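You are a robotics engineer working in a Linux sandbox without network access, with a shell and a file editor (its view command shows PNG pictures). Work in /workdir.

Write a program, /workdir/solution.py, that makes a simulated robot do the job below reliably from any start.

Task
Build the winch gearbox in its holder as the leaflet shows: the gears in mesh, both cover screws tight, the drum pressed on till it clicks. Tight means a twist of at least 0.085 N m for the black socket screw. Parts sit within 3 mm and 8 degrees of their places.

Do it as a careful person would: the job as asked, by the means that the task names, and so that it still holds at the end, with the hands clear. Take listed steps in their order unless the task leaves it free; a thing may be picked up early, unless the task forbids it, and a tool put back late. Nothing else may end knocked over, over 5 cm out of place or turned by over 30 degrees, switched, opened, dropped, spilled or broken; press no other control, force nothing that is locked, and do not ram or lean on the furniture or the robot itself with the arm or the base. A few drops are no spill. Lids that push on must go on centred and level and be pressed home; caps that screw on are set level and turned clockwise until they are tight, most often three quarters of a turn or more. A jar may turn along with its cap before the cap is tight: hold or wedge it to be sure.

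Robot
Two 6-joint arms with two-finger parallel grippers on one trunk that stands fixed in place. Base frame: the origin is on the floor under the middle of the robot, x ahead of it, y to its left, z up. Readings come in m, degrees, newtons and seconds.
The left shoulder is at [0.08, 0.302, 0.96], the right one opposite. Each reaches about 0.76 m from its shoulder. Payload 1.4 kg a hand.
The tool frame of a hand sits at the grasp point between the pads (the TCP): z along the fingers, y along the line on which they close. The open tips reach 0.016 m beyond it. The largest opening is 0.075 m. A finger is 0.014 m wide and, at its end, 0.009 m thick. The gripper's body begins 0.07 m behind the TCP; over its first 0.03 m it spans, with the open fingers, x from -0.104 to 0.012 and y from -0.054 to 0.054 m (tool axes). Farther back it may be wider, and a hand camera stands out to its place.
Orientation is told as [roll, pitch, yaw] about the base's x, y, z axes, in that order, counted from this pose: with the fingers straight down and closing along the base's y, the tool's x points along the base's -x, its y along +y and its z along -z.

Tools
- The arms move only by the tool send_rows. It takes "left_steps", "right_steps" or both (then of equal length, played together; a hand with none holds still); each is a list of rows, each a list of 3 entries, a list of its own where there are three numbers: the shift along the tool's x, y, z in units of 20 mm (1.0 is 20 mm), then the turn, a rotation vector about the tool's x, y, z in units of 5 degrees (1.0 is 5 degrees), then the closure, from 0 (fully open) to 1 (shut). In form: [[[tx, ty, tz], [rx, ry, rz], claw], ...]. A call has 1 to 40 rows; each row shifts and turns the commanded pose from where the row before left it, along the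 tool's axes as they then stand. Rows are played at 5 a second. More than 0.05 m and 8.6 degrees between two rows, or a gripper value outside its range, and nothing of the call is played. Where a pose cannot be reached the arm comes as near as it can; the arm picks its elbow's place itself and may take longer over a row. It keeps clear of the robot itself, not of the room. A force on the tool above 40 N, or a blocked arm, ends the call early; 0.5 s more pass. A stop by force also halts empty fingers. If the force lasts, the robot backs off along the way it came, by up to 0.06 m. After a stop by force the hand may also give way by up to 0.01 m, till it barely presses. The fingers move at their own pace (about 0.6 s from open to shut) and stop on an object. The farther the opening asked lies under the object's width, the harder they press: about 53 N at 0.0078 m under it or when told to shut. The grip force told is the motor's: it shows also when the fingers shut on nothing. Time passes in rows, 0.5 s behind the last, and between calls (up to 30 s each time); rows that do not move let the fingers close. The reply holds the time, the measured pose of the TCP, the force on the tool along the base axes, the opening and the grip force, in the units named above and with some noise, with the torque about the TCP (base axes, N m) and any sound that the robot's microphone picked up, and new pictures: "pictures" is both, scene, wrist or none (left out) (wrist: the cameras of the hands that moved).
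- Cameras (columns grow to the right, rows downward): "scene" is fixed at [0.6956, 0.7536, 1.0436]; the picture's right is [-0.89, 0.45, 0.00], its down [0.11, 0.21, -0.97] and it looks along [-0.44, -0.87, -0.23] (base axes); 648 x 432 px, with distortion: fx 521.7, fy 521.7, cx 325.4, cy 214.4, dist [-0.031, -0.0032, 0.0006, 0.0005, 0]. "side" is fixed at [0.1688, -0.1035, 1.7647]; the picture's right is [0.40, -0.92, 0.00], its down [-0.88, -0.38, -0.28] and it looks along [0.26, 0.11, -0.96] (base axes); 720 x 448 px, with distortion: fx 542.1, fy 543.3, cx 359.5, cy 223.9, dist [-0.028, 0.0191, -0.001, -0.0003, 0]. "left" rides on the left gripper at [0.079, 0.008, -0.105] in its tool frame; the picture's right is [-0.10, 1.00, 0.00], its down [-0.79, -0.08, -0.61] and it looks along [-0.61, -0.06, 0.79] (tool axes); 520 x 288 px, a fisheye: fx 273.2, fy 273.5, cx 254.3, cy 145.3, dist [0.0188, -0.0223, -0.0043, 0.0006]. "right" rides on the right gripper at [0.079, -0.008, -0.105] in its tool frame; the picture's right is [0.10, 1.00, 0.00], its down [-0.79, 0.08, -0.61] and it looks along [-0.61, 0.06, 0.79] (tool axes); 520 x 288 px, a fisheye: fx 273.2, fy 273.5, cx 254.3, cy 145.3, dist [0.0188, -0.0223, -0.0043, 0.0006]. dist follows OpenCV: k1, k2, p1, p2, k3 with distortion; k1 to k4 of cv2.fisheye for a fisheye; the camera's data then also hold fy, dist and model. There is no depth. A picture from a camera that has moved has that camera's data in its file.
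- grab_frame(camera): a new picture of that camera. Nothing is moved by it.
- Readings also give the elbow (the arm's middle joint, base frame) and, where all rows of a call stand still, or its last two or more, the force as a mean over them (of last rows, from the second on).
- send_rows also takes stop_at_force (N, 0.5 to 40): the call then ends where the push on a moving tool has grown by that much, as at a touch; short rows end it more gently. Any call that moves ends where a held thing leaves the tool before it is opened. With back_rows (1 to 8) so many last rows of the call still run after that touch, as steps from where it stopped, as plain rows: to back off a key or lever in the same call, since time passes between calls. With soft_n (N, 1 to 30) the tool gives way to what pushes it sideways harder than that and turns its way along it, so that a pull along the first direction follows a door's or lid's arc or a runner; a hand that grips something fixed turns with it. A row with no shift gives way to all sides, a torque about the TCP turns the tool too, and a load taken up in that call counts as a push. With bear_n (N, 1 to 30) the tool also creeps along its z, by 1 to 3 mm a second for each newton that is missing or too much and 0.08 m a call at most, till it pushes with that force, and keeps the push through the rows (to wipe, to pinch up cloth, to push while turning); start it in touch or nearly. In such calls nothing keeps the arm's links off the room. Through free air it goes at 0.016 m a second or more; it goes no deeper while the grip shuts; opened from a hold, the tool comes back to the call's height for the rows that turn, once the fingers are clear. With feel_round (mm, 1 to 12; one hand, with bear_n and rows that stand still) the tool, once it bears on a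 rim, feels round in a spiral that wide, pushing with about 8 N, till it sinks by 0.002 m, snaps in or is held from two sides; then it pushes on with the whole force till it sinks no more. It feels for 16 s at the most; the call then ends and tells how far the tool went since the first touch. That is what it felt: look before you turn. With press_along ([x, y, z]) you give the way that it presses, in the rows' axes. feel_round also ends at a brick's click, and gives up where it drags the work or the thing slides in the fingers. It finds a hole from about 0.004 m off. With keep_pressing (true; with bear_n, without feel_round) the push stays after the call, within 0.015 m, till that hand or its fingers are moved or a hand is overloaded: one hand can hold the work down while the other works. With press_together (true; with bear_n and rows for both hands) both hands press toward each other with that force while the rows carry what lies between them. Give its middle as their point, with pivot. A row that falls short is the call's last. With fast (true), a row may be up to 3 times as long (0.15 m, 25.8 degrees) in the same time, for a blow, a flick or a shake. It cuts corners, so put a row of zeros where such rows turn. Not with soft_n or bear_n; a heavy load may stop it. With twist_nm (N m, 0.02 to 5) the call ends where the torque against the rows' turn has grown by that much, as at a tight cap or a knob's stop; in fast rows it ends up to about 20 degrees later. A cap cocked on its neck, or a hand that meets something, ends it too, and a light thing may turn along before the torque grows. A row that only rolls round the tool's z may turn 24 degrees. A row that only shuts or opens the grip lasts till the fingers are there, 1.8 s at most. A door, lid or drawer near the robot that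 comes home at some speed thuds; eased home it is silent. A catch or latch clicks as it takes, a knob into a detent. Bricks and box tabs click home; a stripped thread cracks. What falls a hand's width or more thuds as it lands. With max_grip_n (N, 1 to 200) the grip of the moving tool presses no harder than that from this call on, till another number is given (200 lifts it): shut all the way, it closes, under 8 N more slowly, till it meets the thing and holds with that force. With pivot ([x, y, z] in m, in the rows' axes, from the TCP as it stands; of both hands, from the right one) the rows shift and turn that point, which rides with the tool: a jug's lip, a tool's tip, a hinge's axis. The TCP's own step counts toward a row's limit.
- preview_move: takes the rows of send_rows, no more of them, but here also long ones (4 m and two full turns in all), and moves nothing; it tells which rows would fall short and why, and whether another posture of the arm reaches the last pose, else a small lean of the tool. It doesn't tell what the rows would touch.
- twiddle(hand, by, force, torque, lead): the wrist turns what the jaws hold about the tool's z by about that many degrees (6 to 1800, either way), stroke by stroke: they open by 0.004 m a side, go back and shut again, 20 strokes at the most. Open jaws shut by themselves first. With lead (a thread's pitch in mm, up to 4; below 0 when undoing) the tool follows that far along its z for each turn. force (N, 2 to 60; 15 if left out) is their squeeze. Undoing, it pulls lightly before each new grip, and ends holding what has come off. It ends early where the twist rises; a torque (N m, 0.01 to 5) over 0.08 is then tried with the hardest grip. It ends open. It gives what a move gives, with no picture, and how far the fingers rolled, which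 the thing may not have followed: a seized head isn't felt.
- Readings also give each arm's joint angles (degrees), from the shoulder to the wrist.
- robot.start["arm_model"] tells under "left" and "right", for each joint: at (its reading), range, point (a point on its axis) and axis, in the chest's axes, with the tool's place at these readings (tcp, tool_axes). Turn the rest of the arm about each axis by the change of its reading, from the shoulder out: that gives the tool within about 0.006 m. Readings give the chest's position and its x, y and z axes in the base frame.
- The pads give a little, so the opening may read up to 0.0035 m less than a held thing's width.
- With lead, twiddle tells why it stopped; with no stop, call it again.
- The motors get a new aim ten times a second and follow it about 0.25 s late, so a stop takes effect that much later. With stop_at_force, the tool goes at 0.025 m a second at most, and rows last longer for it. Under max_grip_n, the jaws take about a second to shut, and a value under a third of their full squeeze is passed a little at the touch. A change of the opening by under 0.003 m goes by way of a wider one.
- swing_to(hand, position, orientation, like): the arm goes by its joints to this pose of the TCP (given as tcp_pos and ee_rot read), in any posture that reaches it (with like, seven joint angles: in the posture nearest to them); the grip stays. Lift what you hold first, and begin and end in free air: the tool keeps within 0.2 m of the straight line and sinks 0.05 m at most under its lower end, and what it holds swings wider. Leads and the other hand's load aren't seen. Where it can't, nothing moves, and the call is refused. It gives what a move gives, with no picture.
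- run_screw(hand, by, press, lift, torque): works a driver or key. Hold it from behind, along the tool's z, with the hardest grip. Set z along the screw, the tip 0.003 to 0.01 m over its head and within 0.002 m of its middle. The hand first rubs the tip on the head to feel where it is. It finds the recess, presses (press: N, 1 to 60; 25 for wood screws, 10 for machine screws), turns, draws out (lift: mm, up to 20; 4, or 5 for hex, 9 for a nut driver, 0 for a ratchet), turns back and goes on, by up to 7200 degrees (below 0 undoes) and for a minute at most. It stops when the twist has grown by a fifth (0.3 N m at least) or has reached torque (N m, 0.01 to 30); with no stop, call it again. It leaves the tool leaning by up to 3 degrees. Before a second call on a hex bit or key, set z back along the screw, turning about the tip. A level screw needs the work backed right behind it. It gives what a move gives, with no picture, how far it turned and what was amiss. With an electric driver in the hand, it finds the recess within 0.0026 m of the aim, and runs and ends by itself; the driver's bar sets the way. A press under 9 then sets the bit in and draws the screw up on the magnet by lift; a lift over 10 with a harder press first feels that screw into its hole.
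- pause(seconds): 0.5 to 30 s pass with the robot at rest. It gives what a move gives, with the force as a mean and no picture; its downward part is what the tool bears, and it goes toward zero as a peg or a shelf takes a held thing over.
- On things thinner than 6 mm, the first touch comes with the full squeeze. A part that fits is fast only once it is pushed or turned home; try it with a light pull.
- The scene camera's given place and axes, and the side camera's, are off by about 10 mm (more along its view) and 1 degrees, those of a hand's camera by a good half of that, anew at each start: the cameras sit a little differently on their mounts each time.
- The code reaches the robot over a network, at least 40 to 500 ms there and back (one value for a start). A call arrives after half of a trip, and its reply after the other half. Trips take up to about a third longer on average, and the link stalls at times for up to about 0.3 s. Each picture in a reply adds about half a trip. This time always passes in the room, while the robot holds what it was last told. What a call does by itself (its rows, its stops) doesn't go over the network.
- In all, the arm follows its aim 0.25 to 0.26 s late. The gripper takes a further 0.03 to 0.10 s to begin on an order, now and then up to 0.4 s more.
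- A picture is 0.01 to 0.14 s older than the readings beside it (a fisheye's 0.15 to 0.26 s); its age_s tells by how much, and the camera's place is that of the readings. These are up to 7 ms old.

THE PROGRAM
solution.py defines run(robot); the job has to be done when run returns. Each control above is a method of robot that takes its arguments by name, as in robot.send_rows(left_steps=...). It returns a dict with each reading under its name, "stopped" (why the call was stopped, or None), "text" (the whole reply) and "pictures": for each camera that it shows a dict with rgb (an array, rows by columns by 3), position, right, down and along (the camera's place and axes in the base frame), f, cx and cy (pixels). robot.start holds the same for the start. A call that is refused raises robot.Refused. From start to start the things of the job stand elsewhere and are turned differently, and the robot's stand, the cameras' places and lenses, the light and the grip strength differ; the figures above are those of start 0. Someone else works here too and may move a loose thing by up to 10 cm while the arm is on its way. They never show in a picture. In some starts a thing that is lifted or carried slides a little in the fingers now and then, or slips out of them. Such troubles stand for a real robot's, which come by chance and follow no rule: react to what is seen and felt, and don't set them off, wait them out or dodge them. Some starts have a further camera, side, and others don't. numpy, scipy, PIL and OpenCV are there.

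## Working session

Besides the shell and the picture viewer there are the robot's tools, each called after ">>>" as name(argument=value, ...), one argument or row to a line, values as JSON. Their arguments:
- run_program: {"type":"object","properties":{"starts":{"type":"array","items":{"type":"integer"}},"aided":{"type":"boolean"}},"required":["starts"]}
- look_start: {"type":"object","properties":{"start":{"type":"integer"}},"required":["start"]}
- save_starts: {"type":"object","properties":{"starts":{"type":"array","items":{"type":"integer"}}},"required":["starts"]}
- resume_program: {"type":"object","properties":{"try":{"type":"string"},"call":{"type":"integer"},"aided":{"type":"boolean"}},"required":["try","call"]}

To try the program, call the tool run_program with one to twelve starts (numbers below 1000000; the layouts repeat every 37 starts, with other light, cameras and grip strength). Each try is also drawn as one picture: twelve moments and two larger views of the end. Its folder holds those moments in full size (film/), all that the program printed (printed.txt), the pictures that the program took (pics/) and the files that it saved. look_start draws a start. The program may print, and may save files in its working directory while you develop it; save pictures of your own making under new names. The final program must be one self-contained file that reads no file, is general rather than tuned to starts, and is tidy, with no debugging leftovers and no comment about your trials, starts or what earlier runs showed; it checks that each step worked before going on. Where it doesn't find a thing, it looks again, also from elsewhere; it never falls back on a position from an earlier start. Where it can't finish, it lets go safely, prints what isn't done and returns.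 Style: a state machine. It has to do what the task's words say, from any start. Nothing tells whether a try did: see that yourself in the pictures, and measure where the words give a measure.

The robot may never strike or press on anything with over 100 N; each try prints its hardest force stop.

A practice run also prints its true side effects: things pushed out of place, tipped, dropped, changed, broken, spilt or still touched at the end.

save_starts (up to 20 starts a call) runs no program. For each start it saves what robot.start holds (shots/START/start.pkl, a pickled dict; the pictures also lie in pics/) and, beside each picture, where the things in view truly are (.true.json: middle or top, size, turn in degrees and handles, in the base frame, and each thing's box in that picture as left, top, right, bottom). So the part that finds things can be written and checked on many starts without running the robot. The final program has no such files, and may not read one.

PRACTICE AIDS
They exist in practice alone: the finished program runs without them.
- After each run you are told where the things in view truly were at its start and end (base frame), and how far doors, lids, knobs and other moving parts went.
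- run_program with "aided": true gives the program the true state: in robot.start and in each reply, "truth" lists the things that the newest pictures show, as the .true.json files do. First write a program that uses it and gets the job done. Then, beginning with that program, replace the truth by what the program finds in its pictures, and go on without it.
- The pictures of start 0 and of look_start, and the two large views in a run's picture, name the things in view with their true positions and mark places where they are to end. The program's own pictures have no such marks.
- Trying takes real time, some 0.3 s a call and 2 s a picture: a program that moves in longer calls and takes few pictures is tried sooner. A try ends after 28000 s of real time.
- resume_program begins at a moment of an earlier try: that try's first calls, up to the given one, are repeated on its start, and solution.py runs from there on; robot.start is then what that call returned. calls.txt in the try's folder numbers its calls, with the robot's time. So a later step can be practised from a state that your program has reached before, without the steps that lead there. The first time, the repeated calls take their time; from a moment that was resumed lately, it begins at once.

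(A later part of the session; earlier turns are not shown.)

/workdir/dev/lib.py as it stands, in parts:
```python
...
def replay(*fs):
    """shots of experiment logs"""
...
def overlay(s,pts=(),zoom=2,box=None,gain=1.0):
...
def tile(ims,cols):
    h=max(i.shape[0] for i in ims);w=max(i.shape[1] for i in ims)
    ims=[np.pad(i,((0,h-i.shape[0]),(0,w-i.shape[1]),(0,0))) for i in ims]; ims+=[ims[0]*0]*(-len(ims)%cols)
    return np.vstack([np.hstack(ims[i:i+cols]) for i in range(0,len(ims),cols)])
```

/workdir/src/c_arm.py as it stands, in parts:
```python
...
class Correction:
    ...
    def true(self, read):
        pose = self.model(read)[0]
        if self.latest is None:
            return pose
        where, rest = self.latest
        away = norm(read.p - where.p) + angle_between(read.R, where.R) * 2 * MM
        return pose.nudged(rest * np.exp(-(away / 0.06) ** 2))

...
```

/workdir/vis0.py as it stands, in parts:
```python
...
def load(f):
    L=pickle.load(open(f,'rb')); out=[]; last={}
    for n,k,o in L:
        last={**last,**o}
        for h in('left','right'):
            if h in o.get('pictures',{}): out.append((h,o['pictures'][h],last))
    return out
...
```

View /workdir/v/a.png

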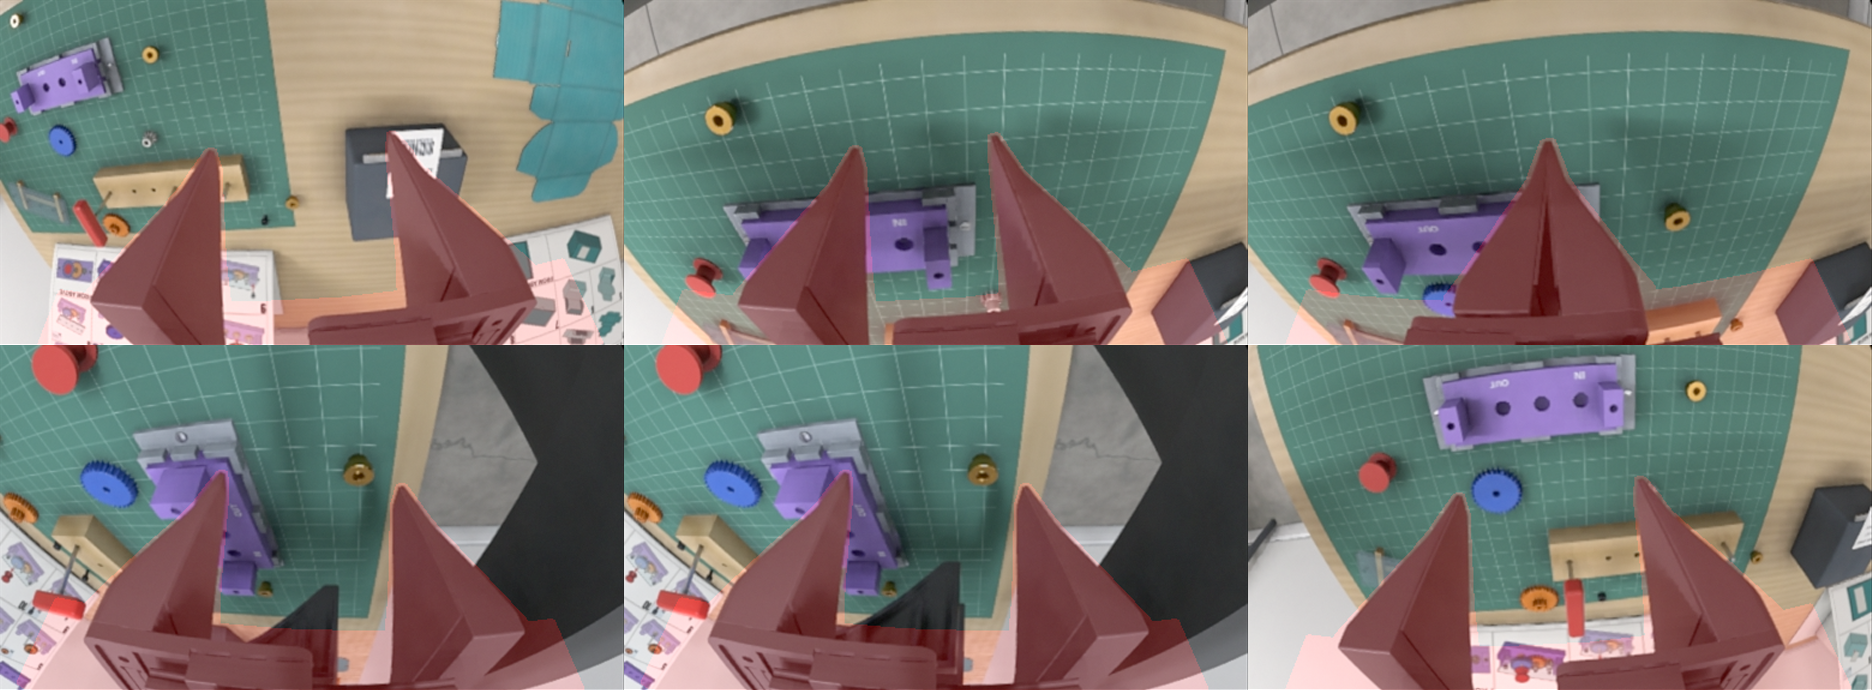

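```bash
cd /workdir; ls; wc -l src/* dev/*; cat src/a_geom.py
```

```text
base.py
cal1.pkl
cal2.pkl
cal3.pkl
dev
exp.py
fing.pkl
fing.py
fr.py
g1.pkl
g1.py
g2.py
grid0.py
grid1.py
k1.py
kin0.py
lay.py
lay2.py
mont.py
pics
runs
shots
solution.py
src
start0
t1.py
v
vis0.py
  104 src/a_geom.py
  247 src/b_shot.py
  214 src/c_arm.py
   40 dev/lib.py
  605 total
"""Builds the winch gearbox in its holder, in the order of the leaflet.

The hand cameras find their own place from the grid of the cutting mat, and
that corrects the arms' readings. Each part is found by its colour, measured
by its edges, carried on a path that is checked against a model of the table
top, put in by sight and touch, and looked at again before the next step.
Lengths are in metres, angles in degrees unless a name says otherwise.
"""
import cv2
import numpy as np
from scipy.spatial.transform import Rotation

MM = 0.001
TABLE = 0.740                       # height of the table top
GRID = 0.020                        # pitch of the lines on the mat
UP = np.array([0.0, 0.0, 1.0])
HANDS = ('left', 'right')
SIDE = {'left': 1.0, 'right': -1.0}


class Trouble(Exception):
    """A step did not go as it should; the text says what was seen or felt."""


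# --------------------------------------------------------------------------
# Poses
# --------------------------------------------------------------------------

def norm(v):
    return np.linalg.norm(v, axis=-1)


def unit(v):
    return v / (norm(v)[..., None] + 1e-12)


def turn(rotvec):
    return cv2.Rodrigues(np.asarray(rotvec, float))[0]


def rotvec(R):
    return Rotation.from_matrix(R).as_rotvec()


def angle_between(A, B):
    return np.degrees(np.arccos(np.clip((np.trace(A.T @ B) - 1) / 2, -1, 1)))


def wrap(angle, period=360.0):
    return (angle + period / 2) % period - period / 2


def spin(yaw):
    return turn(UP * np.radians(yaw))


def attitude(yaw, tilt, roll=0.0):
    """Tool axes: the fingers lean by tilt from straight down toward the heading yaw."""
    lean = turn([0, -np.radians(tilt), 0]) @ turn([np.radians(roll), 0, 0])
    return spin(yaw) @ lean @ np.diag([-1.0, 1.0, -1.0])


def at(xy, z):
    return np.array([xy[0], xy[1], z], float)


class Pose:
    """A frame: its origin p, and its axes as the columns of R."""

    def __init__(self, p, R=None):
        self.p = np.array(p, float)
        self.R = np.eye(3) if R is None else np.array(R, float)

    def __matmul__(self, other):
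        if isinstance(other, Pose):
            return Pose(self.p + self.R @ other.p, self.R @ other.R)
        return np.asarray(other) @ self.R.T + self.p

    def inv(self):
        return Pose(-self.R.T @ self.p, self.R.T)

    def shifted(self, shift):
        return Pose(self.p + shift, self.R)

    def nudged(self, step):
        """Turned about its origin by step[:3] (radians) and shifted by step[3:]."""
        return Pose(self.p + step[3:], turn(step[:3]) @ self.R)

    def minus(self, other):
        return np.r_[rotvec(self.R @ other.R.T), self.p - other.p]

    def toward(self, other, share):
        return self.nudged(other.minus(self) * share)

    @property
    def yaw(self):
        """Heading of a tool frame, told by its closing axis."""
        return np.degrees(np.arctan2(-self.R[0, 1], self.R[1, 1]))

    @property
    def tilt(self):
        return np.degrees(np.arctan2(-self.R[2, 0], -self.R[2, 2]))
```

```bash
cd /workdir; cat src/b_shot.py
```

```text
# --------------------------------------------------------------------------
# Pictures
# --------------------------------------------------------------------------

def sample(image, uv):
    return cv2.remap(image, uv[..., 0].astype(np.float32), uv[..., 1].astype(np.float32),
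                     cv2.INTER_CUBIC, borderMode=cv2.BORDER_REPLICATE)


def disc(radius):
    return cv2.getStructuringElement(cv2.MORPH_ELLIPSE, (2 * radius + 1,) * 2)


def grown(mask, radius):
    change = cv2.dilate if radius > 0 else cv2.erode
    return change(mask.astype(np.uint8), disc(abs(radius))) > 0


def camera_pose(picture):
    u, _, v = np.linalg.svd(np.array([picture['right'], picture['down'], picture['along']]).T)
    return Pose(picture['position'], u @ v)


class Shot:
    """A picture of a hand camera, with its fisheye lens and its place."""

    def __init__(self, picture, pose):
        self.rgb = picture['rgb'].astype(np.float32)
        self.focal = np.array([picture['f'], picture.get('fy', picture['f'])])
        self.centre = np.array([picture['cx'], picture['cy']])
        self.dist = np.array(picture['dist'], float)
        self.pose = pose
        self.tool = None
        self.located = False
        self.hidden = np.zeros(self.rgb.shape[:2], bool)

    def bend(self, theta):
        k, t = self.dist, theta * theta
        return 1 + t * (k[0] + t * (k[1] + t * (k[2] + t * k[3])))

    def project(self, points):
        local = (np.asarray(points) - self.pose.p) @ self.pose.R
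        r = norm(local[..., :2]) + 1e-12
        theta = np.minimum(np.arctan2(r, local[..., 2]), 1.4)
        return local[..., :2] * (theta * self.bend(theta) / r)[..., None] * self.focal + self.centre

    def rays(self, uv):
        """Directions in the camera's own axes."""
        m = (np.asarray(uv, float) - self.centre) / self.focal
        theta = r = norm(m) + 1e-12
        for _ in range(6):
            theta = r / self.bend(theta)
        return np.concatenate([m * (np.sin(theta) / r)[..., None], np.cos(theta)[..., None]], -1)

    def on_level(self, uv, z):
        d = self.rays(uv) @ self.pose.R.T
        return self.pose.p + d * ((z - self.pose.p[2]) / np.minimum(d[..., 2], -0.02))[..., None]

    def shows(self, uv, margin=3):
        """Which pixels lie in the picture and not behind the gripper."""
        h, w = self.hidden.shape
        u, v = np.rint(uv[..., 0]).astype(int), np.rint(uv[..., 1]).astype(int)
        inside = (u >= margin) & (u < w - margin) & (v >= margin) & (v < h - margin)
        return inside & ~self.hidden[np.clip(v, 0, h - 1), np.clip(u, 0, w - 1)]

    def paint(self, solids):
        """Mask of convex solids, each given by points on it."""
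        mask = np.zeros(self.hidden.shape, np.uint8)
        for points in solids:
            hull = cv2.convexHull(np.rint(self.project(points) * 8).astype(np.int32))
            cv2.fillConvexPoly(mask, hull, 1, shift=3)
        return mask > 0

    def across(self, points, tangents):
        """Pixels of points on edges, and the directions across those edges."""
        uv = self.project(points)
        along = unit(self.project(points + tangents * 1e-4) - uv)
        return uv, np.c_[along[:, 1], -along[:, 0]]

    def edges(self, uv, normals, reach, image=None, sign=0):
        """Offset along each normal to the clearest edge within reach, and its contrast."""
        image = self.rgb if image is None else image
        t = np.arange(-reach - 1, reach + 1.01, 0.5)
        line = uv[:, None] + normals[:, None] * t[None, :, None]
        aside = np.c_[-normals[:, 1], normals[:, 0]][:, None]
        strip = sum(sample(image, line + aside * a) for a in (-0.8, 0, 0.8)) / 3
        step = (strip[:, 2:] - strip[:, :-2]).reshape(len(uv), len(t) - 2, -1)
        size = norm(step) * (step.sum(2) * np.reshape(sign, (-1, 1)) >= 0)
        i = np.argmax(size[:, 1:-1] * np.exp(-(t[2:-2] / reach) ** 2 / 2), 1) + 1
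        a, b, c = (size[np.arange(len(i)), i + k] for k in (-1, 0, 1))
        peak = np.clip((a - c) / np.minimum(a - 2 * b + c, -1e-6), -1, 1) / 4
        return t[1:-1][i] + peak, b * (b >= a) * (b >= c)


def mat_mask(rgb):
    r, g, b = cv2.split(cv2.GaussianBlur(rgb, (0, 0), 1.0) + 2)
    return (g > 1.15 * r) & (g > 0.93 * b) & (g > 30) & (b > 0.55 * g)


def grid_points(shot):
    """Pixels on the mat's lines, and the directions across those lines."""
    on_mat = grown(mat_mask(shot.rgb) & ~shot.hidden, -3)
    on_mat[:3] = on_mat[-3:] = on_mat[:, :3] = on_mat[:, -3:] = False
    light = cv2.GaussianBlur(np.log(shot.rgb @ np.float32([0.4, 0.4, 0.2]) + 8), (0, 0), 1.1)
    gx, gy, xx, yy, xy = (cv2.Sobel(light, cv2.CV_32F, a, b) / (8 if a + b == 1 else 4)
                          for a, b in ((1, 0), (0, 1), (2, 0), (0, 2), (1, 1)))
    half = np.hypot((xx - yy) / 2, xy)
    sharp, flat = (xx + yy) / 2 - half, (xx + yy) / 2 + half
    angle = np.arctan2(-2 * xy, yy - xx) / 2
    t = -(gx * np.cos(angle) + gy * np.sin(angle)) / np.minimum(sharp, -1e-6)
    du, dv = t * np.cos(angle), t * np.sin(angle)
    ridge = on_mat & (sharp < -0.006) & (abs(du) < 0.55) & (abs(dv) < 0.55) & (abs(flat) < -0.6 * sharp)
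    weight = np.where(on_mat & (sharp < 0), sharp * sharp, 0)
    c, s = (cv2.GaussianBlur(weight * f(2 * angle), (0, 0), 1.8)[ridge] for f in (np.cos, np.sin))
    v, u = np.nonzero(ridge)
    angle = np.arctan2(s, c) / 2
    return np.c_[u + du[ridge], v + dv[ridge]], np.c_[np.cos(angle), np.sin(angle)]


def locate_on_grid(shot, sigma):
    """The camera's pose that puts the mat's lines on multiples of GRID, and its covariance.

    sigma is how far off shot.pose may be (three radians, three metres). The fit starts on a
    patch and grows from there. None if the lines do not agree on a pose.
    """
    uv, normals = grid_points(shot)
    prior = shot.pose
    spots = shot.on_level(uv, TABLE)
    run = unit(shot.on_level(uv + normals[:, ::-1] * [-1, 1], TABLE) - spots)
    keep = (norm(spots - prior.p) < 0.4) & (unit(spots - prior.p)[:, 2] < -0.3) & (abs(run).max(1) > 0.93)
    if keep.sum() < 120:
        return None
    uv, normals, spots, run = uv[keep], normals[keep], spots[keep], run[keep]
    rays, axis = shot.rays(uv), (abs(run[:, 0]) > abs(run[:, 1])).astype(int)
    rows = np.arange(len(uv))
    pixel = abs((shot.on_level(uv + normals, TABLE) - spots)[rows, axis]) + 1e-5
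    stiffness = np.diag(1 / np.square(sigma))

    seeds = spots[::max(1, len(spots) // 60)]
    patches = norm(spots[None] - seeds[:, None]) < 0.035
    waves = np.array([(patches & (axis == k)) @ np.exp(2j * np.pi * spots[:, k] / GRID) for k in (0, 1)])
    merit = abs(waves).min(0)
    best = None
    for _ in range(5):
        seed = np.argmax(merit)
        merit[norm(seeds - seeds[seed]) < 0.04] *= 0.3
        pose = prior.shifted(at(-np.angle(waves[:, seed]) * GRID / 2 / np.pi, 0))
        away = norm(spots - seeds[seed])
        for radius in (35, 35, 45, 55, 70, 85, 100, 130, 170, 220, 500, 999, 999, 999, 999):
            d = rays @ pose.R.T
            arm = d * ((TABLE - pose.p[2]) / d[:, 2])[:, None]
            miss = wrap((pose.p + arm)[rows, axis], GRID) / pixel
            slope = np.eye(3)[axis] - np.outer(d[rows, axis] / d[:, 2], UP)
            J = np.c_[np.cross(arm, slope), slope] / pixel[:, None]
            scale = 0.7 if radius == 999 else np.maximum(2 * MM / pixel, 0.7)
            weight = (away < radius * MM) / (1 + (miss / scale) ** 2) ** 2
            H = (J.T * weight) @ J + stiffness
            pose = pose.nudged(-np.linalg.solve(H, J.T @ (weight * miss) + stiffness @ pose.minus(prior)))
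        share = np.mean(abs(miss) < 0.7)
        if best is None or share > best[0]:
            best = share, pose, np.linalg.inv(H)
        if share > 0.8:
            break
    share, pose, covariance = best
    if share < 0.6:
        return None
    return pose.shifted(at(-np.round((pose.p - prior.p) / GRID) * GRID, 0)), covariance


# --------------------------------------------------------------------------
# The gripper's shape, in the tool frame
# --------------------------------------------------------------------------

OPENING = 0.075
TIP = 12.5 * MM                     # how far the fingertips reach beyond the TCP
BACK = 7 * MM                       # the fingers' face toward the camera
FINGER_Z = np.array([12.5, 4.5, -3.5, -11.5, -19.5, -33.5, -48.5, -59, -72]) * MM
FINGER_THICK = np.array([2.06, 3.47, 4.92, 6.23, 9.05, 15.0, 21.2, 26, 27]) * MM
FINGER_FRONT = np.array([[7, -0.7, 12.5], [-3.5, -0.66, 12.5], [-13.85, -0.48, 2.5], [-22.5, -0.12, -7.5],
                         [-31.4, 0.54, -17.5], [-40.8, 1.2, -27.5], [-68, 2, -47], [-104, 3, -57],
                         [-104, 3, -72]]) * MM


def finger_outline(width):
    """Points and tangents on the outline of both open fingers, as their camera sees it."""
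    def outer(z):
        return np.c_[np.full(len(z), BACK), np.interp(-z, -FINGER_Z, FINGER_THICK), z]

    def front(s):
        return np.array([np.interp(s, range(len(FINGER_FRONT)), c) for c in FINGER_FRONT.T]).T

    z, s = np.linspace(11, -48, 30) * MM, np.linspace(0.2, 5, 25)
    points = np.r_[outer(z), front(s), [[BACK, 0.7 * MM, TIP]] * 3] + [0, width / 2, 0]
    tangents = unit(np.r_[outer(z - MM) - outer(z + MM), front(s - 0.05) - front(s + 0.05), [[0, 1, 0]] * 3])
    return np.r_[points, points * [1, -1, 1]], np.r_[tangents, -tangents * [1, -1, 1]]


def finger_sections(width):
    """The four corners of each finger at each height of FINGER_Z."""
    front = np.interp(-FINGER_Z, -FINGER_FRONT[1:, 2], FINGER_FRONT[1:, 0])
    one = np.array([[[x, width / 2 + y, z] for x in (BACK, f) for y in (-0.6 * MM, t)]
                    for z, t, f in zip(FINGER_Z, FINGER_THICK, front)])
    return one, one * [1, -1, 1]


def gripper_mask(shot, tool, width):
    solids = [tool @ finger[k:k + 2].reshape(-1, 3)
              for finger in finger_sections(width) for k in range(len(FINGER_Z) - 1)]
    solids += [tool @ np.array([[x, y + dy, z] for x in (0.012, -0.104) for dy in (0, 0.02)
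                                for z in (-0.064, -0.09)]) for y in np.arange(-0.07, 0.06, 0.02)]
    return grown(shot.paint(solids), 2)


def camera_on_tool(pictures, nominal, width):
    """Where the camera truly sits on the tool, from the fingers' outline in its pictures."""
    points, tangents = finger_outline(width)
    shots = [Shot(picture, nominal) for picture in pictures]
    view = shots[0]
    light = np.mean([cv2.GaussianBlur(np.log(s.rgb.max(2) + 10), (0, 0), 2) for s in shots], 0)

    def contrast(shift):
        view.pose = nominal.shifted(shift)
        uv, normals = view.across(points, tangents)
        outside, inside = sample(light, np.stack([uv + 3 * normals, uv - 3 * normals]))
        return np.clip(outside - inside, -0.4, 0.4).sum()

    steps = np.arange(-12, 13) * 2 * MM
    shifts = np.stack(np.meshgrid(steps, steps[4:-4], steps), -1).reshape(-1, 3)
    pose = nominal.shifted(max(shifts[norm(shifts) < 0.028], key=contrast))
    stiffness = np.diag(1 / np.square([0.007] * 3 + [0.008] * 3))
    for reach in (6, 4, 3, 2, 2, 2):
        view.pose = pose
        uv, normals = view.across(points, tangents)
        J = np.zeros((len(uv), 6))
        for k in range(6):
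            view.pose = pose.nudged(np.eye(6)[k] * 1e-5)
            J[:, k] = ((view.project(points) - uv) * normals).sum(1) / 1e-5
        H, g = stiffness.copy(), -stiffness @ pose.minus(nominal)
        for shot in shots:
            offset, strength = shot.edges(uv, normals, reach, sign=1)
            weight = np.clip(strength / 20, 0, 1) ** 2 / (1 + (offset * 4 / reach) ** 2) * 8 / len(shots)
            H += (J.T * weight) @ J
            g += J.T @ (weight * offset)
        pose = pose.nudged(np.linalg.solve(H, g))
    return pose
```

```bash
cd /workdir; cat src/c_arm.py; cat dev/lib.py; cat t1.py; cat base.py
```

```text
# --------------------------------------------------------------------------
# The arms
# --------------------------------------------------------------------------

UPPER_ARM, FOREARM, WRIST_LINK = 0.264, 0.2522, 0.074
WRIST_IN_TOOL = np.array([-0.044, 0.0, -0.1663])
ELBOW_CRANK = 13.76


def arm_base(hand):
    return np.array([0.06, 0.3 * SIDE[hand], 0.96])


def posture(hand, pose):
    """Points on the six joint axes, those axes, and how far the pose is within reach.

    The last is a length: the least of what is left of the arm's stretch and of the joints'
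    ranges, with a degree counted as two millimetres.
    """
    base, wrist, fingers = arm_base(hand), pose @ WRIST_IN_TOOL, pose.R[:, 2]
    out = unit(at(wrist - base, 0))
    pitch = np.array([-out[1], out[0], 0.0])
    link = unit(fingers - pitch * (fingers @ pitch))
    shoulder, knuckle = base + 0.02 * out, wrist - WRIST_LINK * link
    span = norm(knuckle - shoulder)
    reach = min(span, UPPER_ARM + FOREARM - 1e-5)
    upper = (np.arctan2((knuckle - shoulder) @ out, knuckle[2] - shoulder[2])
             - np.arccos(min(1, (UPPER_ARM ** 2 + reach ** 2 - FOREARM ** 2) / (2 * UPPER_ARM * reach))))
    bend = np.arccos((reach ** 2 - UPPER_ARM ** 2 - FOREARM ** 2) / (2 * UPPER_ARM * FOREARM))
    elbow = shoulder + UPPER_ARM * (np.sin(upper) * out + np.cos(upper) * UP)
    swivel = np.cross(pitch, link)
    elbow_angle = np.degrees(bend) + ELBOW_CRANK
    wrist_angle = wrap(np.degrees(np.arctan2(link @ out, link[2]) - upper) - elbow_angle)
    roll_angle = np.degrees(np.arccos(np.clip(swivel @ pose.R[:, 0], -1, 1)))
    spare = min(UPPER_ARM + FOREARM - span,
                2 * MM * min(170 - elbow_angle, 88 - abs(wrist_angle), 118 - roll_angle))
    return (np.array([base, shoulder, elbow, knuckle, wrist, wrist]),
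            np.array([UP, pitch, pitch, pitch, swivel, fingers]), spare)


class Correction:
    """Maps the pose that an arm reads to its true pose over the mat; learnt from pictures.

    Its terms are six joint offsets, the sag of four joints under their load, and a small
    turn and shift of the tool and a shift of the base.
    """
    MEAN = np.r_[np.zeros(6), np.radians([0.02, 0.15, 0.5, 0.4]), np.zeros(9)]
    SIGMA = np.r_[np.radians([0.5, 0.5, 0.8, 1.6, 1.5, 1.5, 0.03, 0.12, 0.2, 0.3, 0.35, 0.35, 0.35]),
                  np.array([1.5, 1.5, 1.5, 20, 20, 2]) * MM]
    SCATTER = np.diag(np.square(np.r_[np.radians([0.18] * 3), [0.7 * MM] * 3]))

    def __init__(self, hand):
        self.hand = hand
        self.terms = self.MEAN.copy()
        self.covariance = np.diag(self.SIGMA ** 2)
        self.count = 0
        self.latest = None

    def model(self, read):
        """The true pose by the terms alone, and how it changes with them."""
        points, axes, _ = posture(self.hand, read)
        masses = ((1.0, (points[1] + points[2]) / 2), (1.0, (points[2] + points[3]) / 2),
                  (0.45, 0.3 * points[3] + 0.7 * points[4]), (0.4, points[4]),
                  (0.7, read @ np.array([-0.04, 0, -0.1])))
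        loads = np.array([sum(axes[j] @ np.cross(c - points[j], -9.81 * m * UP) for m, c in masses[j - 1:])
                          for j in range(1, 5)])
        angles = self.terms[:6] + np.r_[0, self.terms[6:10] * loads, 0]
        pose = read @ Pose(self.terms[13:16], turn(self.terms[10:13]))
        for point, axis, angle in zip(points[::-1], axes[::-1], angles[::-1]):
            R = turn(axis * angle)
            pose = Pose(point - R @ point, R) @ pose
        joints = np.r_[axes.T, np.cross(axes, pose.p - points).T]
        tool = np.kron(np.eye(2), pose.R)
        return pose.shifted(self.terms[16:]), np.c_[joints, joints[:, 1:5] * loads, tool, np.eye(6)[:, 3:]]

    def true(self, read):
        pose = self.model(read)[0]
        if self.latest is None:
            return pose
        where, rest = self.latest
        away = norm(read.p - where.p) + angle_between(read.R, where.R) * 2 * MM
        return pose.nudged(rest * np.exp(-(away / 0.06) ** 2))

    def read(self, true):
        """The reading at which the tool truly has this pose."""
        pose = true
        for _ in range(4):
            pose = pose.nudged(true.minus(self.true(pose)))
        return pose

    def doubt(self, read):
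        J = self.model(read)[1]
        return J @ self.covariance @ J.T + self.SCATTER

    def learn(self, read, seen, covariance):
        pose, J = self.model(read)
        spread = J @ self.covariance @ J.T + self.SCATTER + covariance
        miss = seen.minus(pose)
        surprise = miss @ np.linalg.solve(spread, miss)
        gain = self.covariance @ J.T @ np.linalg.inv(spread * max(1, surprise / 15))
        self.terms = self.terms + gain @ miss
        self.covariance = self.covariance - gain @ J @ self.covariance
        self.count += 1
        self.latest = read, seen.minus(self.model(read)[0])


class Arm:
    """One arm with its gripper and camera. All poses given to it and by it are true poses."""

    def __init__(self, robot, hand):
        self.robot, self.hand = robot, hand
        self.correction = Correction(hand)
        self.reply = robot.start
        self.aim = self.reading()
        self.claw = 0.0
        picture = robot.start['pictures'][hand]
        self.nominal = self.reading().inv() @ camera_pose(picture)
        self.nominal.p = np.array([0.079, 0.008 * SIDE[hand], -0.105])
        self.mount = None

    def value(self, name):
        return self.reply[f'{self.hand}_{name}']

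    def reading(self):
        roll, pitch, yaw = self.value('ee_rot')
        return Pose(self.value('tcp_pos'), attitude(yaw, -pitch, roll))

    @property
    def pose(self):
        return self.correction.true(self.reading())

    @property
    def width(self):
        return self.value('gripper_width')

    @property
    def force(self):
        return np.array(self.reply.get(f'{self.hand}_mean force', self.value('wrist_force')))

    def spare(self, pose):
        return posture(self.hand, self.correction.read(pose))[2]

    def rows(self, start, goal, step, swing=8.0):
        """Rows that lead straight from one commanded pose to another."""
        local = start.inv() @ goal
        twist = rotvec(local.R)
        count = int(np.ceil(max(norm(local.p) / step, np.degrees(norm(twist)) / swing, 1e-6)))
        return [[(turn(-twist * k / count) @ local.p / count / 0.02).tolist(),
                 (np.degrees(twist) / count / 5).tolist(), self.claw] for k in range(count)]

    def still(self, count):
        return [[[0, 0, 0], [0, 0, 0], self.claw]] * count

    def send(self, rows, aim=None, **options):
        """Plays rows. aim is where they leave the command, if they all run as told."""
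        for k in range(0, len(rows), 40):
            self.reply = self.robot.send_rows(**{f'{self.hand}_steps': rows[k:k + 40]}, **options)
            if self.reply['stopped']:
                break
        now = self.reading()
        lost = aim is None or self.reply['stopped'] or 'out of reach' in self.reply['text']
        if lost:
            self.aim = now
        else:
            self.aim = aim.toward(now, 0.2 if norm(aim.p - now.p) < 4 * MM else 0.8)
        return self.reply

    def move(self, *poses, step=0.03, settle=0, **options):
        """Goes through the poses on straight lines."""
        rows, aim = [], self.aim
        for pose in poses:
            goal = self.correction.read(pose)
            rows += self.rows(aim, goal, step)
            aim = goal
        return self.send(rows + self.still(settle), aim, **options)

    def trim(self, pose, within=0.5 * MM, tries=3):
        """Takes out what the joints' friction has left of the way to the pose."""
        goal = self.correction.read(pose)
        for _ in range(tries):
            miss = goal.minus(self.reading())
            if norm(miss[3:]) < within and norm(miss[:3]) < np.radians(0.7):
                break
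            aim = self.aim.nudged(miss * np.r_[[0.5] * 3, [0.8] * 3])
            self.send(self.rows(self.aim, aim, 0.01), aim)
            self.aim = aim

    def set_opening(self, width, **options):
        self.claw = float(np.clip(1 - width / OPENING, 0, 1))
        return self.send(self.still(2), self.aim, **options)

    def snap(self):
        return self.robot.grab_frame(camera=self.hand)['pictures'][self.hand]

    def look(self, picture=None):
        """A picture with the camera's true pose. What it tells is learnt by the correction."""
        picture = picture or self.snap()
        read = camera_pose(picture) @ self.nominal.inv()
        tool = self.correction.true(read)
        shot = Shot(picture, tool @ self.mount)
        shot.hidden = gripper_mask(shot, tool, self.width)
        lever = np.eye(6)
        lever[3:, :3] = np.cross(np.eye(3), shot.pose.p - tool.p).T
        doubt = lever @ self.correction.doubt(read) @ lever.T
        found = locate_on_grid(shot, 2.5 * np.sqrt(np.diag(doubt)))
        if found:
            shot.pose, covariance = found
            shot.located = True
            back = np.linalg.inv(lever)
            self.correction.learn(read, shot.pose @ self.mount.inv(), back @ covariance @ back.T)
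        shot.tool = shot.pose @ self.mount.inv()
        return shot


import glob,pickle,sys
_src=''.join(open(f).read() for f in sorted(glob.glob('/workdir/src/*.py')))
exec(compile(_src,'src','exec'))
np.set_printoptions(precision=4,suppress=True,linewidth=200)
def sv(f,im): cv2.imwrite(f,np.clip(im,0,255).astype(np.uint8)[...,::-1] if im.ndim==3 else im)
class Fake: pass
def replay(*fs):
    """shots of experiment logs"""
    arms=None; out=[]
    for f in fs:
        L=pickle.load(open(f,'rb'))
        if arms is None:
            r=Fake(); r.start=L[0][2]; arms={h:Arm(r,h) for h in HANDS}
            for h in HANDS:
                pics=[];w=.075
                for n,k,o in L:
                    w=o.get(h+'_gripper_width',w)
                    if h in o.get('pictures',{}) and w>.074: pics.append(o['pictures'][h])
                arms[h].mount=camera_on_tool(pics[:4],arms[h].nominal,.0751)
        for i,(n,k,o) in enumerate(L):
            for h in HANDS:
                if h+'_tcp_pos' in o: arms[h].reply=o
                if h in o.get('pictures',{}):
                    a=arms[h]; pr=a.correction.true(camera_pose(o['pictures'][h])@a.nominal.inv())
                    s=a.look(o['pictures'][h]); s.hand=h; s.err=s.tool.minus(pr); s.name=f'{f[5:8]}:{i}'; out.append(s)
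    return arms,out
def overlay(s,pts=(),zoom=2,box=None,gain=1.0):
    im=np.clip((s.rgb/255)**(0.75)*255*gain,0,255)
    if box is None: box=(0,0,520,288)
    x0,y0,x1,y1=[int(v) for v in box]
    im=cv2.warpAffine(im,np.array([[zoom,0,-x0*zoom],[0,zoom,-y0*zoom]],float),(int((x1-x0)*zoom),int((y1-y0)*zoom)),flags=cv2.INTER_CUBIC)
    im=np.ascontiguousarray(np.clip(im,0,255).astype(np.uint8))
    for P,col in pts:
        P=np.asarray(P); uv=s.project(P) if P.shape[-1]==3 else P
        for q in (uv.reshape(-1,2)-[x0,y0])*zoom: cv2.circle(im,(int(round(q[0])),int(round(q[1]))),1,col,-1)
    return im
def tile(ims,cols):
    h=max(i.shape[0] for i in ims);w=max(i.shape[1] for i in ims)
    ims=[np.pad(i,((0,h-i.shape[0]),(0,w-i.shape[1]),(0,0))) for i in ims]; ims+=[ims[0]*0]*(-len(ims)%cols)
    return np.vstack([np.hstack(ims[i:i+cols]) for i in range(0,len(ims),cols)])
from dev.lib import *
import time
for fs in (['runs/004_start2/log.pkl'],['runs/005_start0/log.pkl','runs/003_start0/log.pkl']):
    t=time.time(); arms,S=replay(*fs); print(time.time()-t)
    for h in HANDS: print(arms[h].mount.minus(arms[h].nominal)*([57.3]*3+[1e3]*3), '\n',np.round(arms[h].correction.terms*([57.3]*13+[1e3]*6),1))
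    for i,s in enumerate(S): print(i,s.name,s.hand[0],int(s.located),np.round(s.err*([57.3]*3+[1e3]*3),1),end=' | ' if i%2==0 else '\n')
ims=[]
for s in S[:1]+S[3:4]+S[6:9]+S[-5:-4]:
    s2=Shot.__new__(Shot); s2.__dict__=dict(s.__dict__); s2.rgb=s.rgb+s.hidden[...,None]*np.float32([50,0,0]); ims.append(overlay(s2,zoom=1.2))
sv('v/a.png',tile(ims,3))
import numpy as np, pickle, time, cv2
from scipy.spatial.transform import Rotation as Rot
R0=np.diag([-1.,1,-1])
def rpy(r,p,y): return Rot.from_euler('xyz',[r,p,y],degrees=True).as_matrix()@R0
class Rec:
    def __init__(s,robot):
        s.r=robot; s.log=[('start',{},robot.start)]; s.last=robot.start; s.Refused=robot.Refused; s.start=robot.start
    def __getattr__(s,n):
        def f(**k):
            t0=time.time()
            o=getattr(s.r,n)(**k); s.log.append((n,k,o))
            if 'left_tcp_pos' in o or 'right_tcp_pos' in o: s.last={**s.last,**o}
            o['wall']=time.time()-t0
            return o
        return f
    def save(s): pickle.dump(s.log,open('log.pkl','wb'))
def pose(o,h): return np.array(o[h+'_tcp_pos']),rpy(*o[h+'_ee_rot'])
def rows(p0,R0_,p1,R1,claw,step=0.04,ang=8,n=None):
    rv=Rot.from_matrix(R0_.T@R1).as_rotvec()
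    n=n or max(1,int(np.ceil(max(np.linalg.norm(p1-p0)/step,np.degrees(np.linalg.norm(rv))/ang))))
    out=[]
    for i in range(n):
        R=R0_@Rot.from_rotvec(rv*i/n).as_matrix()
        out.append([list(map(float,R.T@(p1-p0)/n/0.02)),list(map(float,np.degrees(rv)/n/5)),claw])
    return out
def go(r,h,p,R,claw=0,pictures='none',**k):
    p0,R0_=pose(r.last,h)
    o=r.send_rows(**{h+'_steps':rows(p0,R0_,np.array(p),R,claw)},pictures=pictures,**k)
    print(h,'to',np.round(p,4),'at',o[h+'_tcp_pos'],o[h+'_ee_rot'],o[h+'_wrist_force'],o['stopped'],'t',o['t'],'wall %.1f'%o['wall'])
    return o
```

View /workdir/start0/pics/000_side.png

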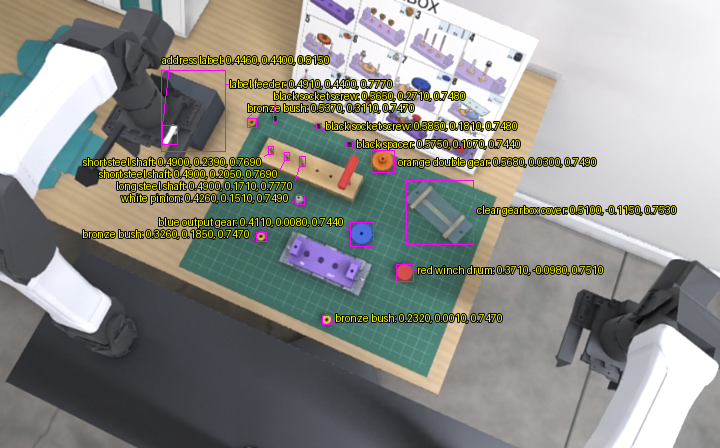

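```bash
cd /workdir; cat > t2.py <<'E'
from dev.lib import *
arms,S=replay('runs/005_start0/log.pkl','runs/003_start0/log.pkl')
pickle.dump([(s.__dict__) for s in S],open('v/S0.pkl','wb'))
print([(i,s.name,s.hand[0],int(s.located)) for i,s in enumerate(S)])
sv('v/a.png',tile([overlay(S[i],zoom=1.5) for i in (16,17,20,21)],2))
E
python3 t2.py; cat lay.py; python3 -c "
import json
print(json.dumps(json.load(open('shots/0/pics/000_side.true.json')))[:3500])"; ls runs runs/005_start0
```

```text
[(0, '005:0', 'l', 1), (1, '005:0', 'r', 0), (2, '005:3', 'l', 1), (3, '005:4', 'l', 1), (4, '005:5', 'l', 1), (5, '005:6', 'l', 1), (6, '005:7', 'l', 1), (7, '005:8', 'r', 1), (8, '005:10', 'r', 1), (9, '005:12', 'r', 1), (10, '005:14', 'r', 1), (11, '005:16', 'r', 1), (12, '005:20', 'l', 1), (13, '005:23', 'l', 1), (14, '005:25', 'l', 1), (15, '005:28', 'l', 1), (16, '005:31', 'l', 1), (17, '005:32', 'l', 1), (18, '005:35', 'r', 1), (19, '005:38', 'r', 1), (20, '005:40', 'r', 1), (21, '005:41', 'r', 1), (22, '005:43', 'r', 1), (23, '003:0', 'l', 1), (24, '003:0', 'r', 1), (25, '003:1', 'l', 1), (26, '003:3', 'l', 1), (27, '003:5', 'l', 0), (28, '003:7', 'l', 1), (29, '003:9', 'l', 1), (30, '003:11', 'l', 1), (31, '003:13', 'l', 1), (32, '003:14', 'l', 1), (33, '003:15', 'l', 1), (34, '003:16', 'l', 1), (35, '003:17', 'l', 1), (36, '003:18', 'l', 1), (37, '003:20', 'l', 1)]
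import json,glob,pickle,numpy as np
def things(s):
    out=[]
    for f in glob.glob(f'shots/{s}/pics/*.true.json'):
        for t in json.load(open(f))['things']:
            if not any(o['name']==t['name'] and o['centre']==t['centre'] for o in out): out.append(t)
    return out
if __name__=='__main__':
    from collections import defaultdict
    D=defaultdict(list)
    for s in range(37):
        T=things(s)
        d=pickle.load(open(f'shots/{s}/start.pkl','rb'))
        print(s,len(T),list(d['pictures']),d['left_tcp_pos'],d['right_tcp_pos'],d['chest position'],d['left_ee_rot'])
        for t in T: D[t['name']].append(t['centre']+[t.get('yaw',0),t.get('tilt',0)]+t.get('size',[0,0,0])+t.get('foot_top_z',[0,0]))
    np.set_printoptions(precision=3,suppress=True,linewidth=200)
    for k,v in D.items():
        v=np.array(v); print(k,len(v)); print('   ',v.min(0)); print('   ',v.max(0))
{"time_s": 0.0, "things": [{"name": "bronze bush", "centre": [0.326, 0.185, 0.747], "size": [0.017, 0.017, 0.014], "yaw": 90.0, "tilt": 0, "foot_top_z": [0.74, 0.753], "box": [256, 232, 266, 241]}, {"name": "short steel shaft", "centre": [0.49, 0.239, 0.769], "size": [0.006, 0.006, 0.043], "yaw": -90.0, "tilt": 0, "foot_top_z": [0.748, 0.791], "box": [268, 146, 273, 154]}, {"name": "bronze bush", "centre": [0.232, 0.001, 0.747], "size": [0.017, 0.017, 0.014], "yaw": -10.0, "tilt": 0, "foot_top_z": [0.74, 0.753], "box": [322, 315, 331, 324]}, {"name": "short steel shaft", "centre": [0.49, 0.205, 0.769], "size": [0.006, 0.006, 0.043], "yaw": -90.0, "tilt": 0, "foot_top_z": [0.748, 0.791], "box": [284, 152, 289, 160]}, {"name": "bronze bush", "centre": [0.537, 0.311, 0.747], "size": [0.017, 0.017, 0.014], "yaw": 48.0, "tilt": 0, "foot_top_z": [0.74, 0.753], "box": [247, 118, 256, 127]}, {"name":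 "long steel shaft", "centre": [0.49, 0.171, 0.777], "size": [0.006, 0.006, 0.058], "yaw": -90.0, "tilt": 0, "foot_top_z": [0.748, 0.806], "box": [299, 156, 305, 166]}, {"name": "black spacer", "centre": [0.575, 0.107, 0.744], "size": [0.011, 0.011, 0.009], "yaw": 117.0, "tilt": 0, "foot_top_z": [0.74, 0.749], "box": [346, 141, 352, 147]}, {"name": "orange double gear", "centre": [0.568, 0.03, 0.749], "size": [0.047, 0.048, 0.018], "yaw": 2.0, "tilt": 0, "foot_top_z": [0.74, 0.758], "box": [371, 150, 394, 172]}, {"name": "white pinion", "centre": [0.426, 0.151, 0.749], "size": [0.018, 0.017, 0.018], "yaw": -76.0, "tilt": 0, "foot_top_z": [0.74, 0.758], "box": [295, 195, 304, 204]}, {"name": "blue output gear", "centre": [0.411, 0.008, 0.744], "size": [0.047, 0.048, 0.009], "yaw": -174.0, "tilt": 0, "foot_top_z": [0.74, 0.749], "box": [350, 222, 373, 246]}, {"name": "clear gearbox cover", "centre": [0.51, -0.115, 0.753], "size": [0.132, 0.054, 0.006], "yaw": -111.0, "tilt": 0, "foot_top_z": [0.75, 0.756], "box": [406, 180, 473, 244]}, {"name": "black socket screw", "centre": [0.585, 0.181, 0.748], "size": [0.01, 0.01, 0.016], "yaw": -102.0, "tilt": 0, "foot_top_z": [0.74, 0.756], "box": [316, 123, 321, 129]}, {"name": "black socket screw", "centre": [0.565, 0.271, 0.748], "size": [0.01, 0.01, 0.016], "yaw": -16.0, "tilt": 0, "foot_top_z": [0.74, 0.756], "box": [273, 115, 277, 122]}, {"name": "red winch drum", "centre": [0.371, -0.098, 0.751], "size": [0.03, 0.03, 0.022], "yaw": -134.0, "tilt": 0, "foot_top_z": [0.74, 0.762], "box": [396, 264, 413, 281]}, {"name": "address label", "centre": [0.446, 0.44, 0.815], "size": [0.05, 0.076, 0.0], "yaw": -90.0, "tilt": 0, "foot_top_z": [0.815, 0.816], "box": [162, 125, 177, 144]}, {"name": "label feeder", "centre": [0.491, 0.44, 0.777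], "size": [0.12, 0.118, 0.075], "yaw": -90.0, "tilt": 0, "foot_top_z": [0.74, 0.815], "box": [161, 70, 225, 151]}]}
runs:
003_start0
004_start1
004_start2
004_start3
005_start0
006_start0
007_start0

runs/005_start0:
calls.txt
film
film.png
log.pkl
pics
printed.txt
solution.py
```

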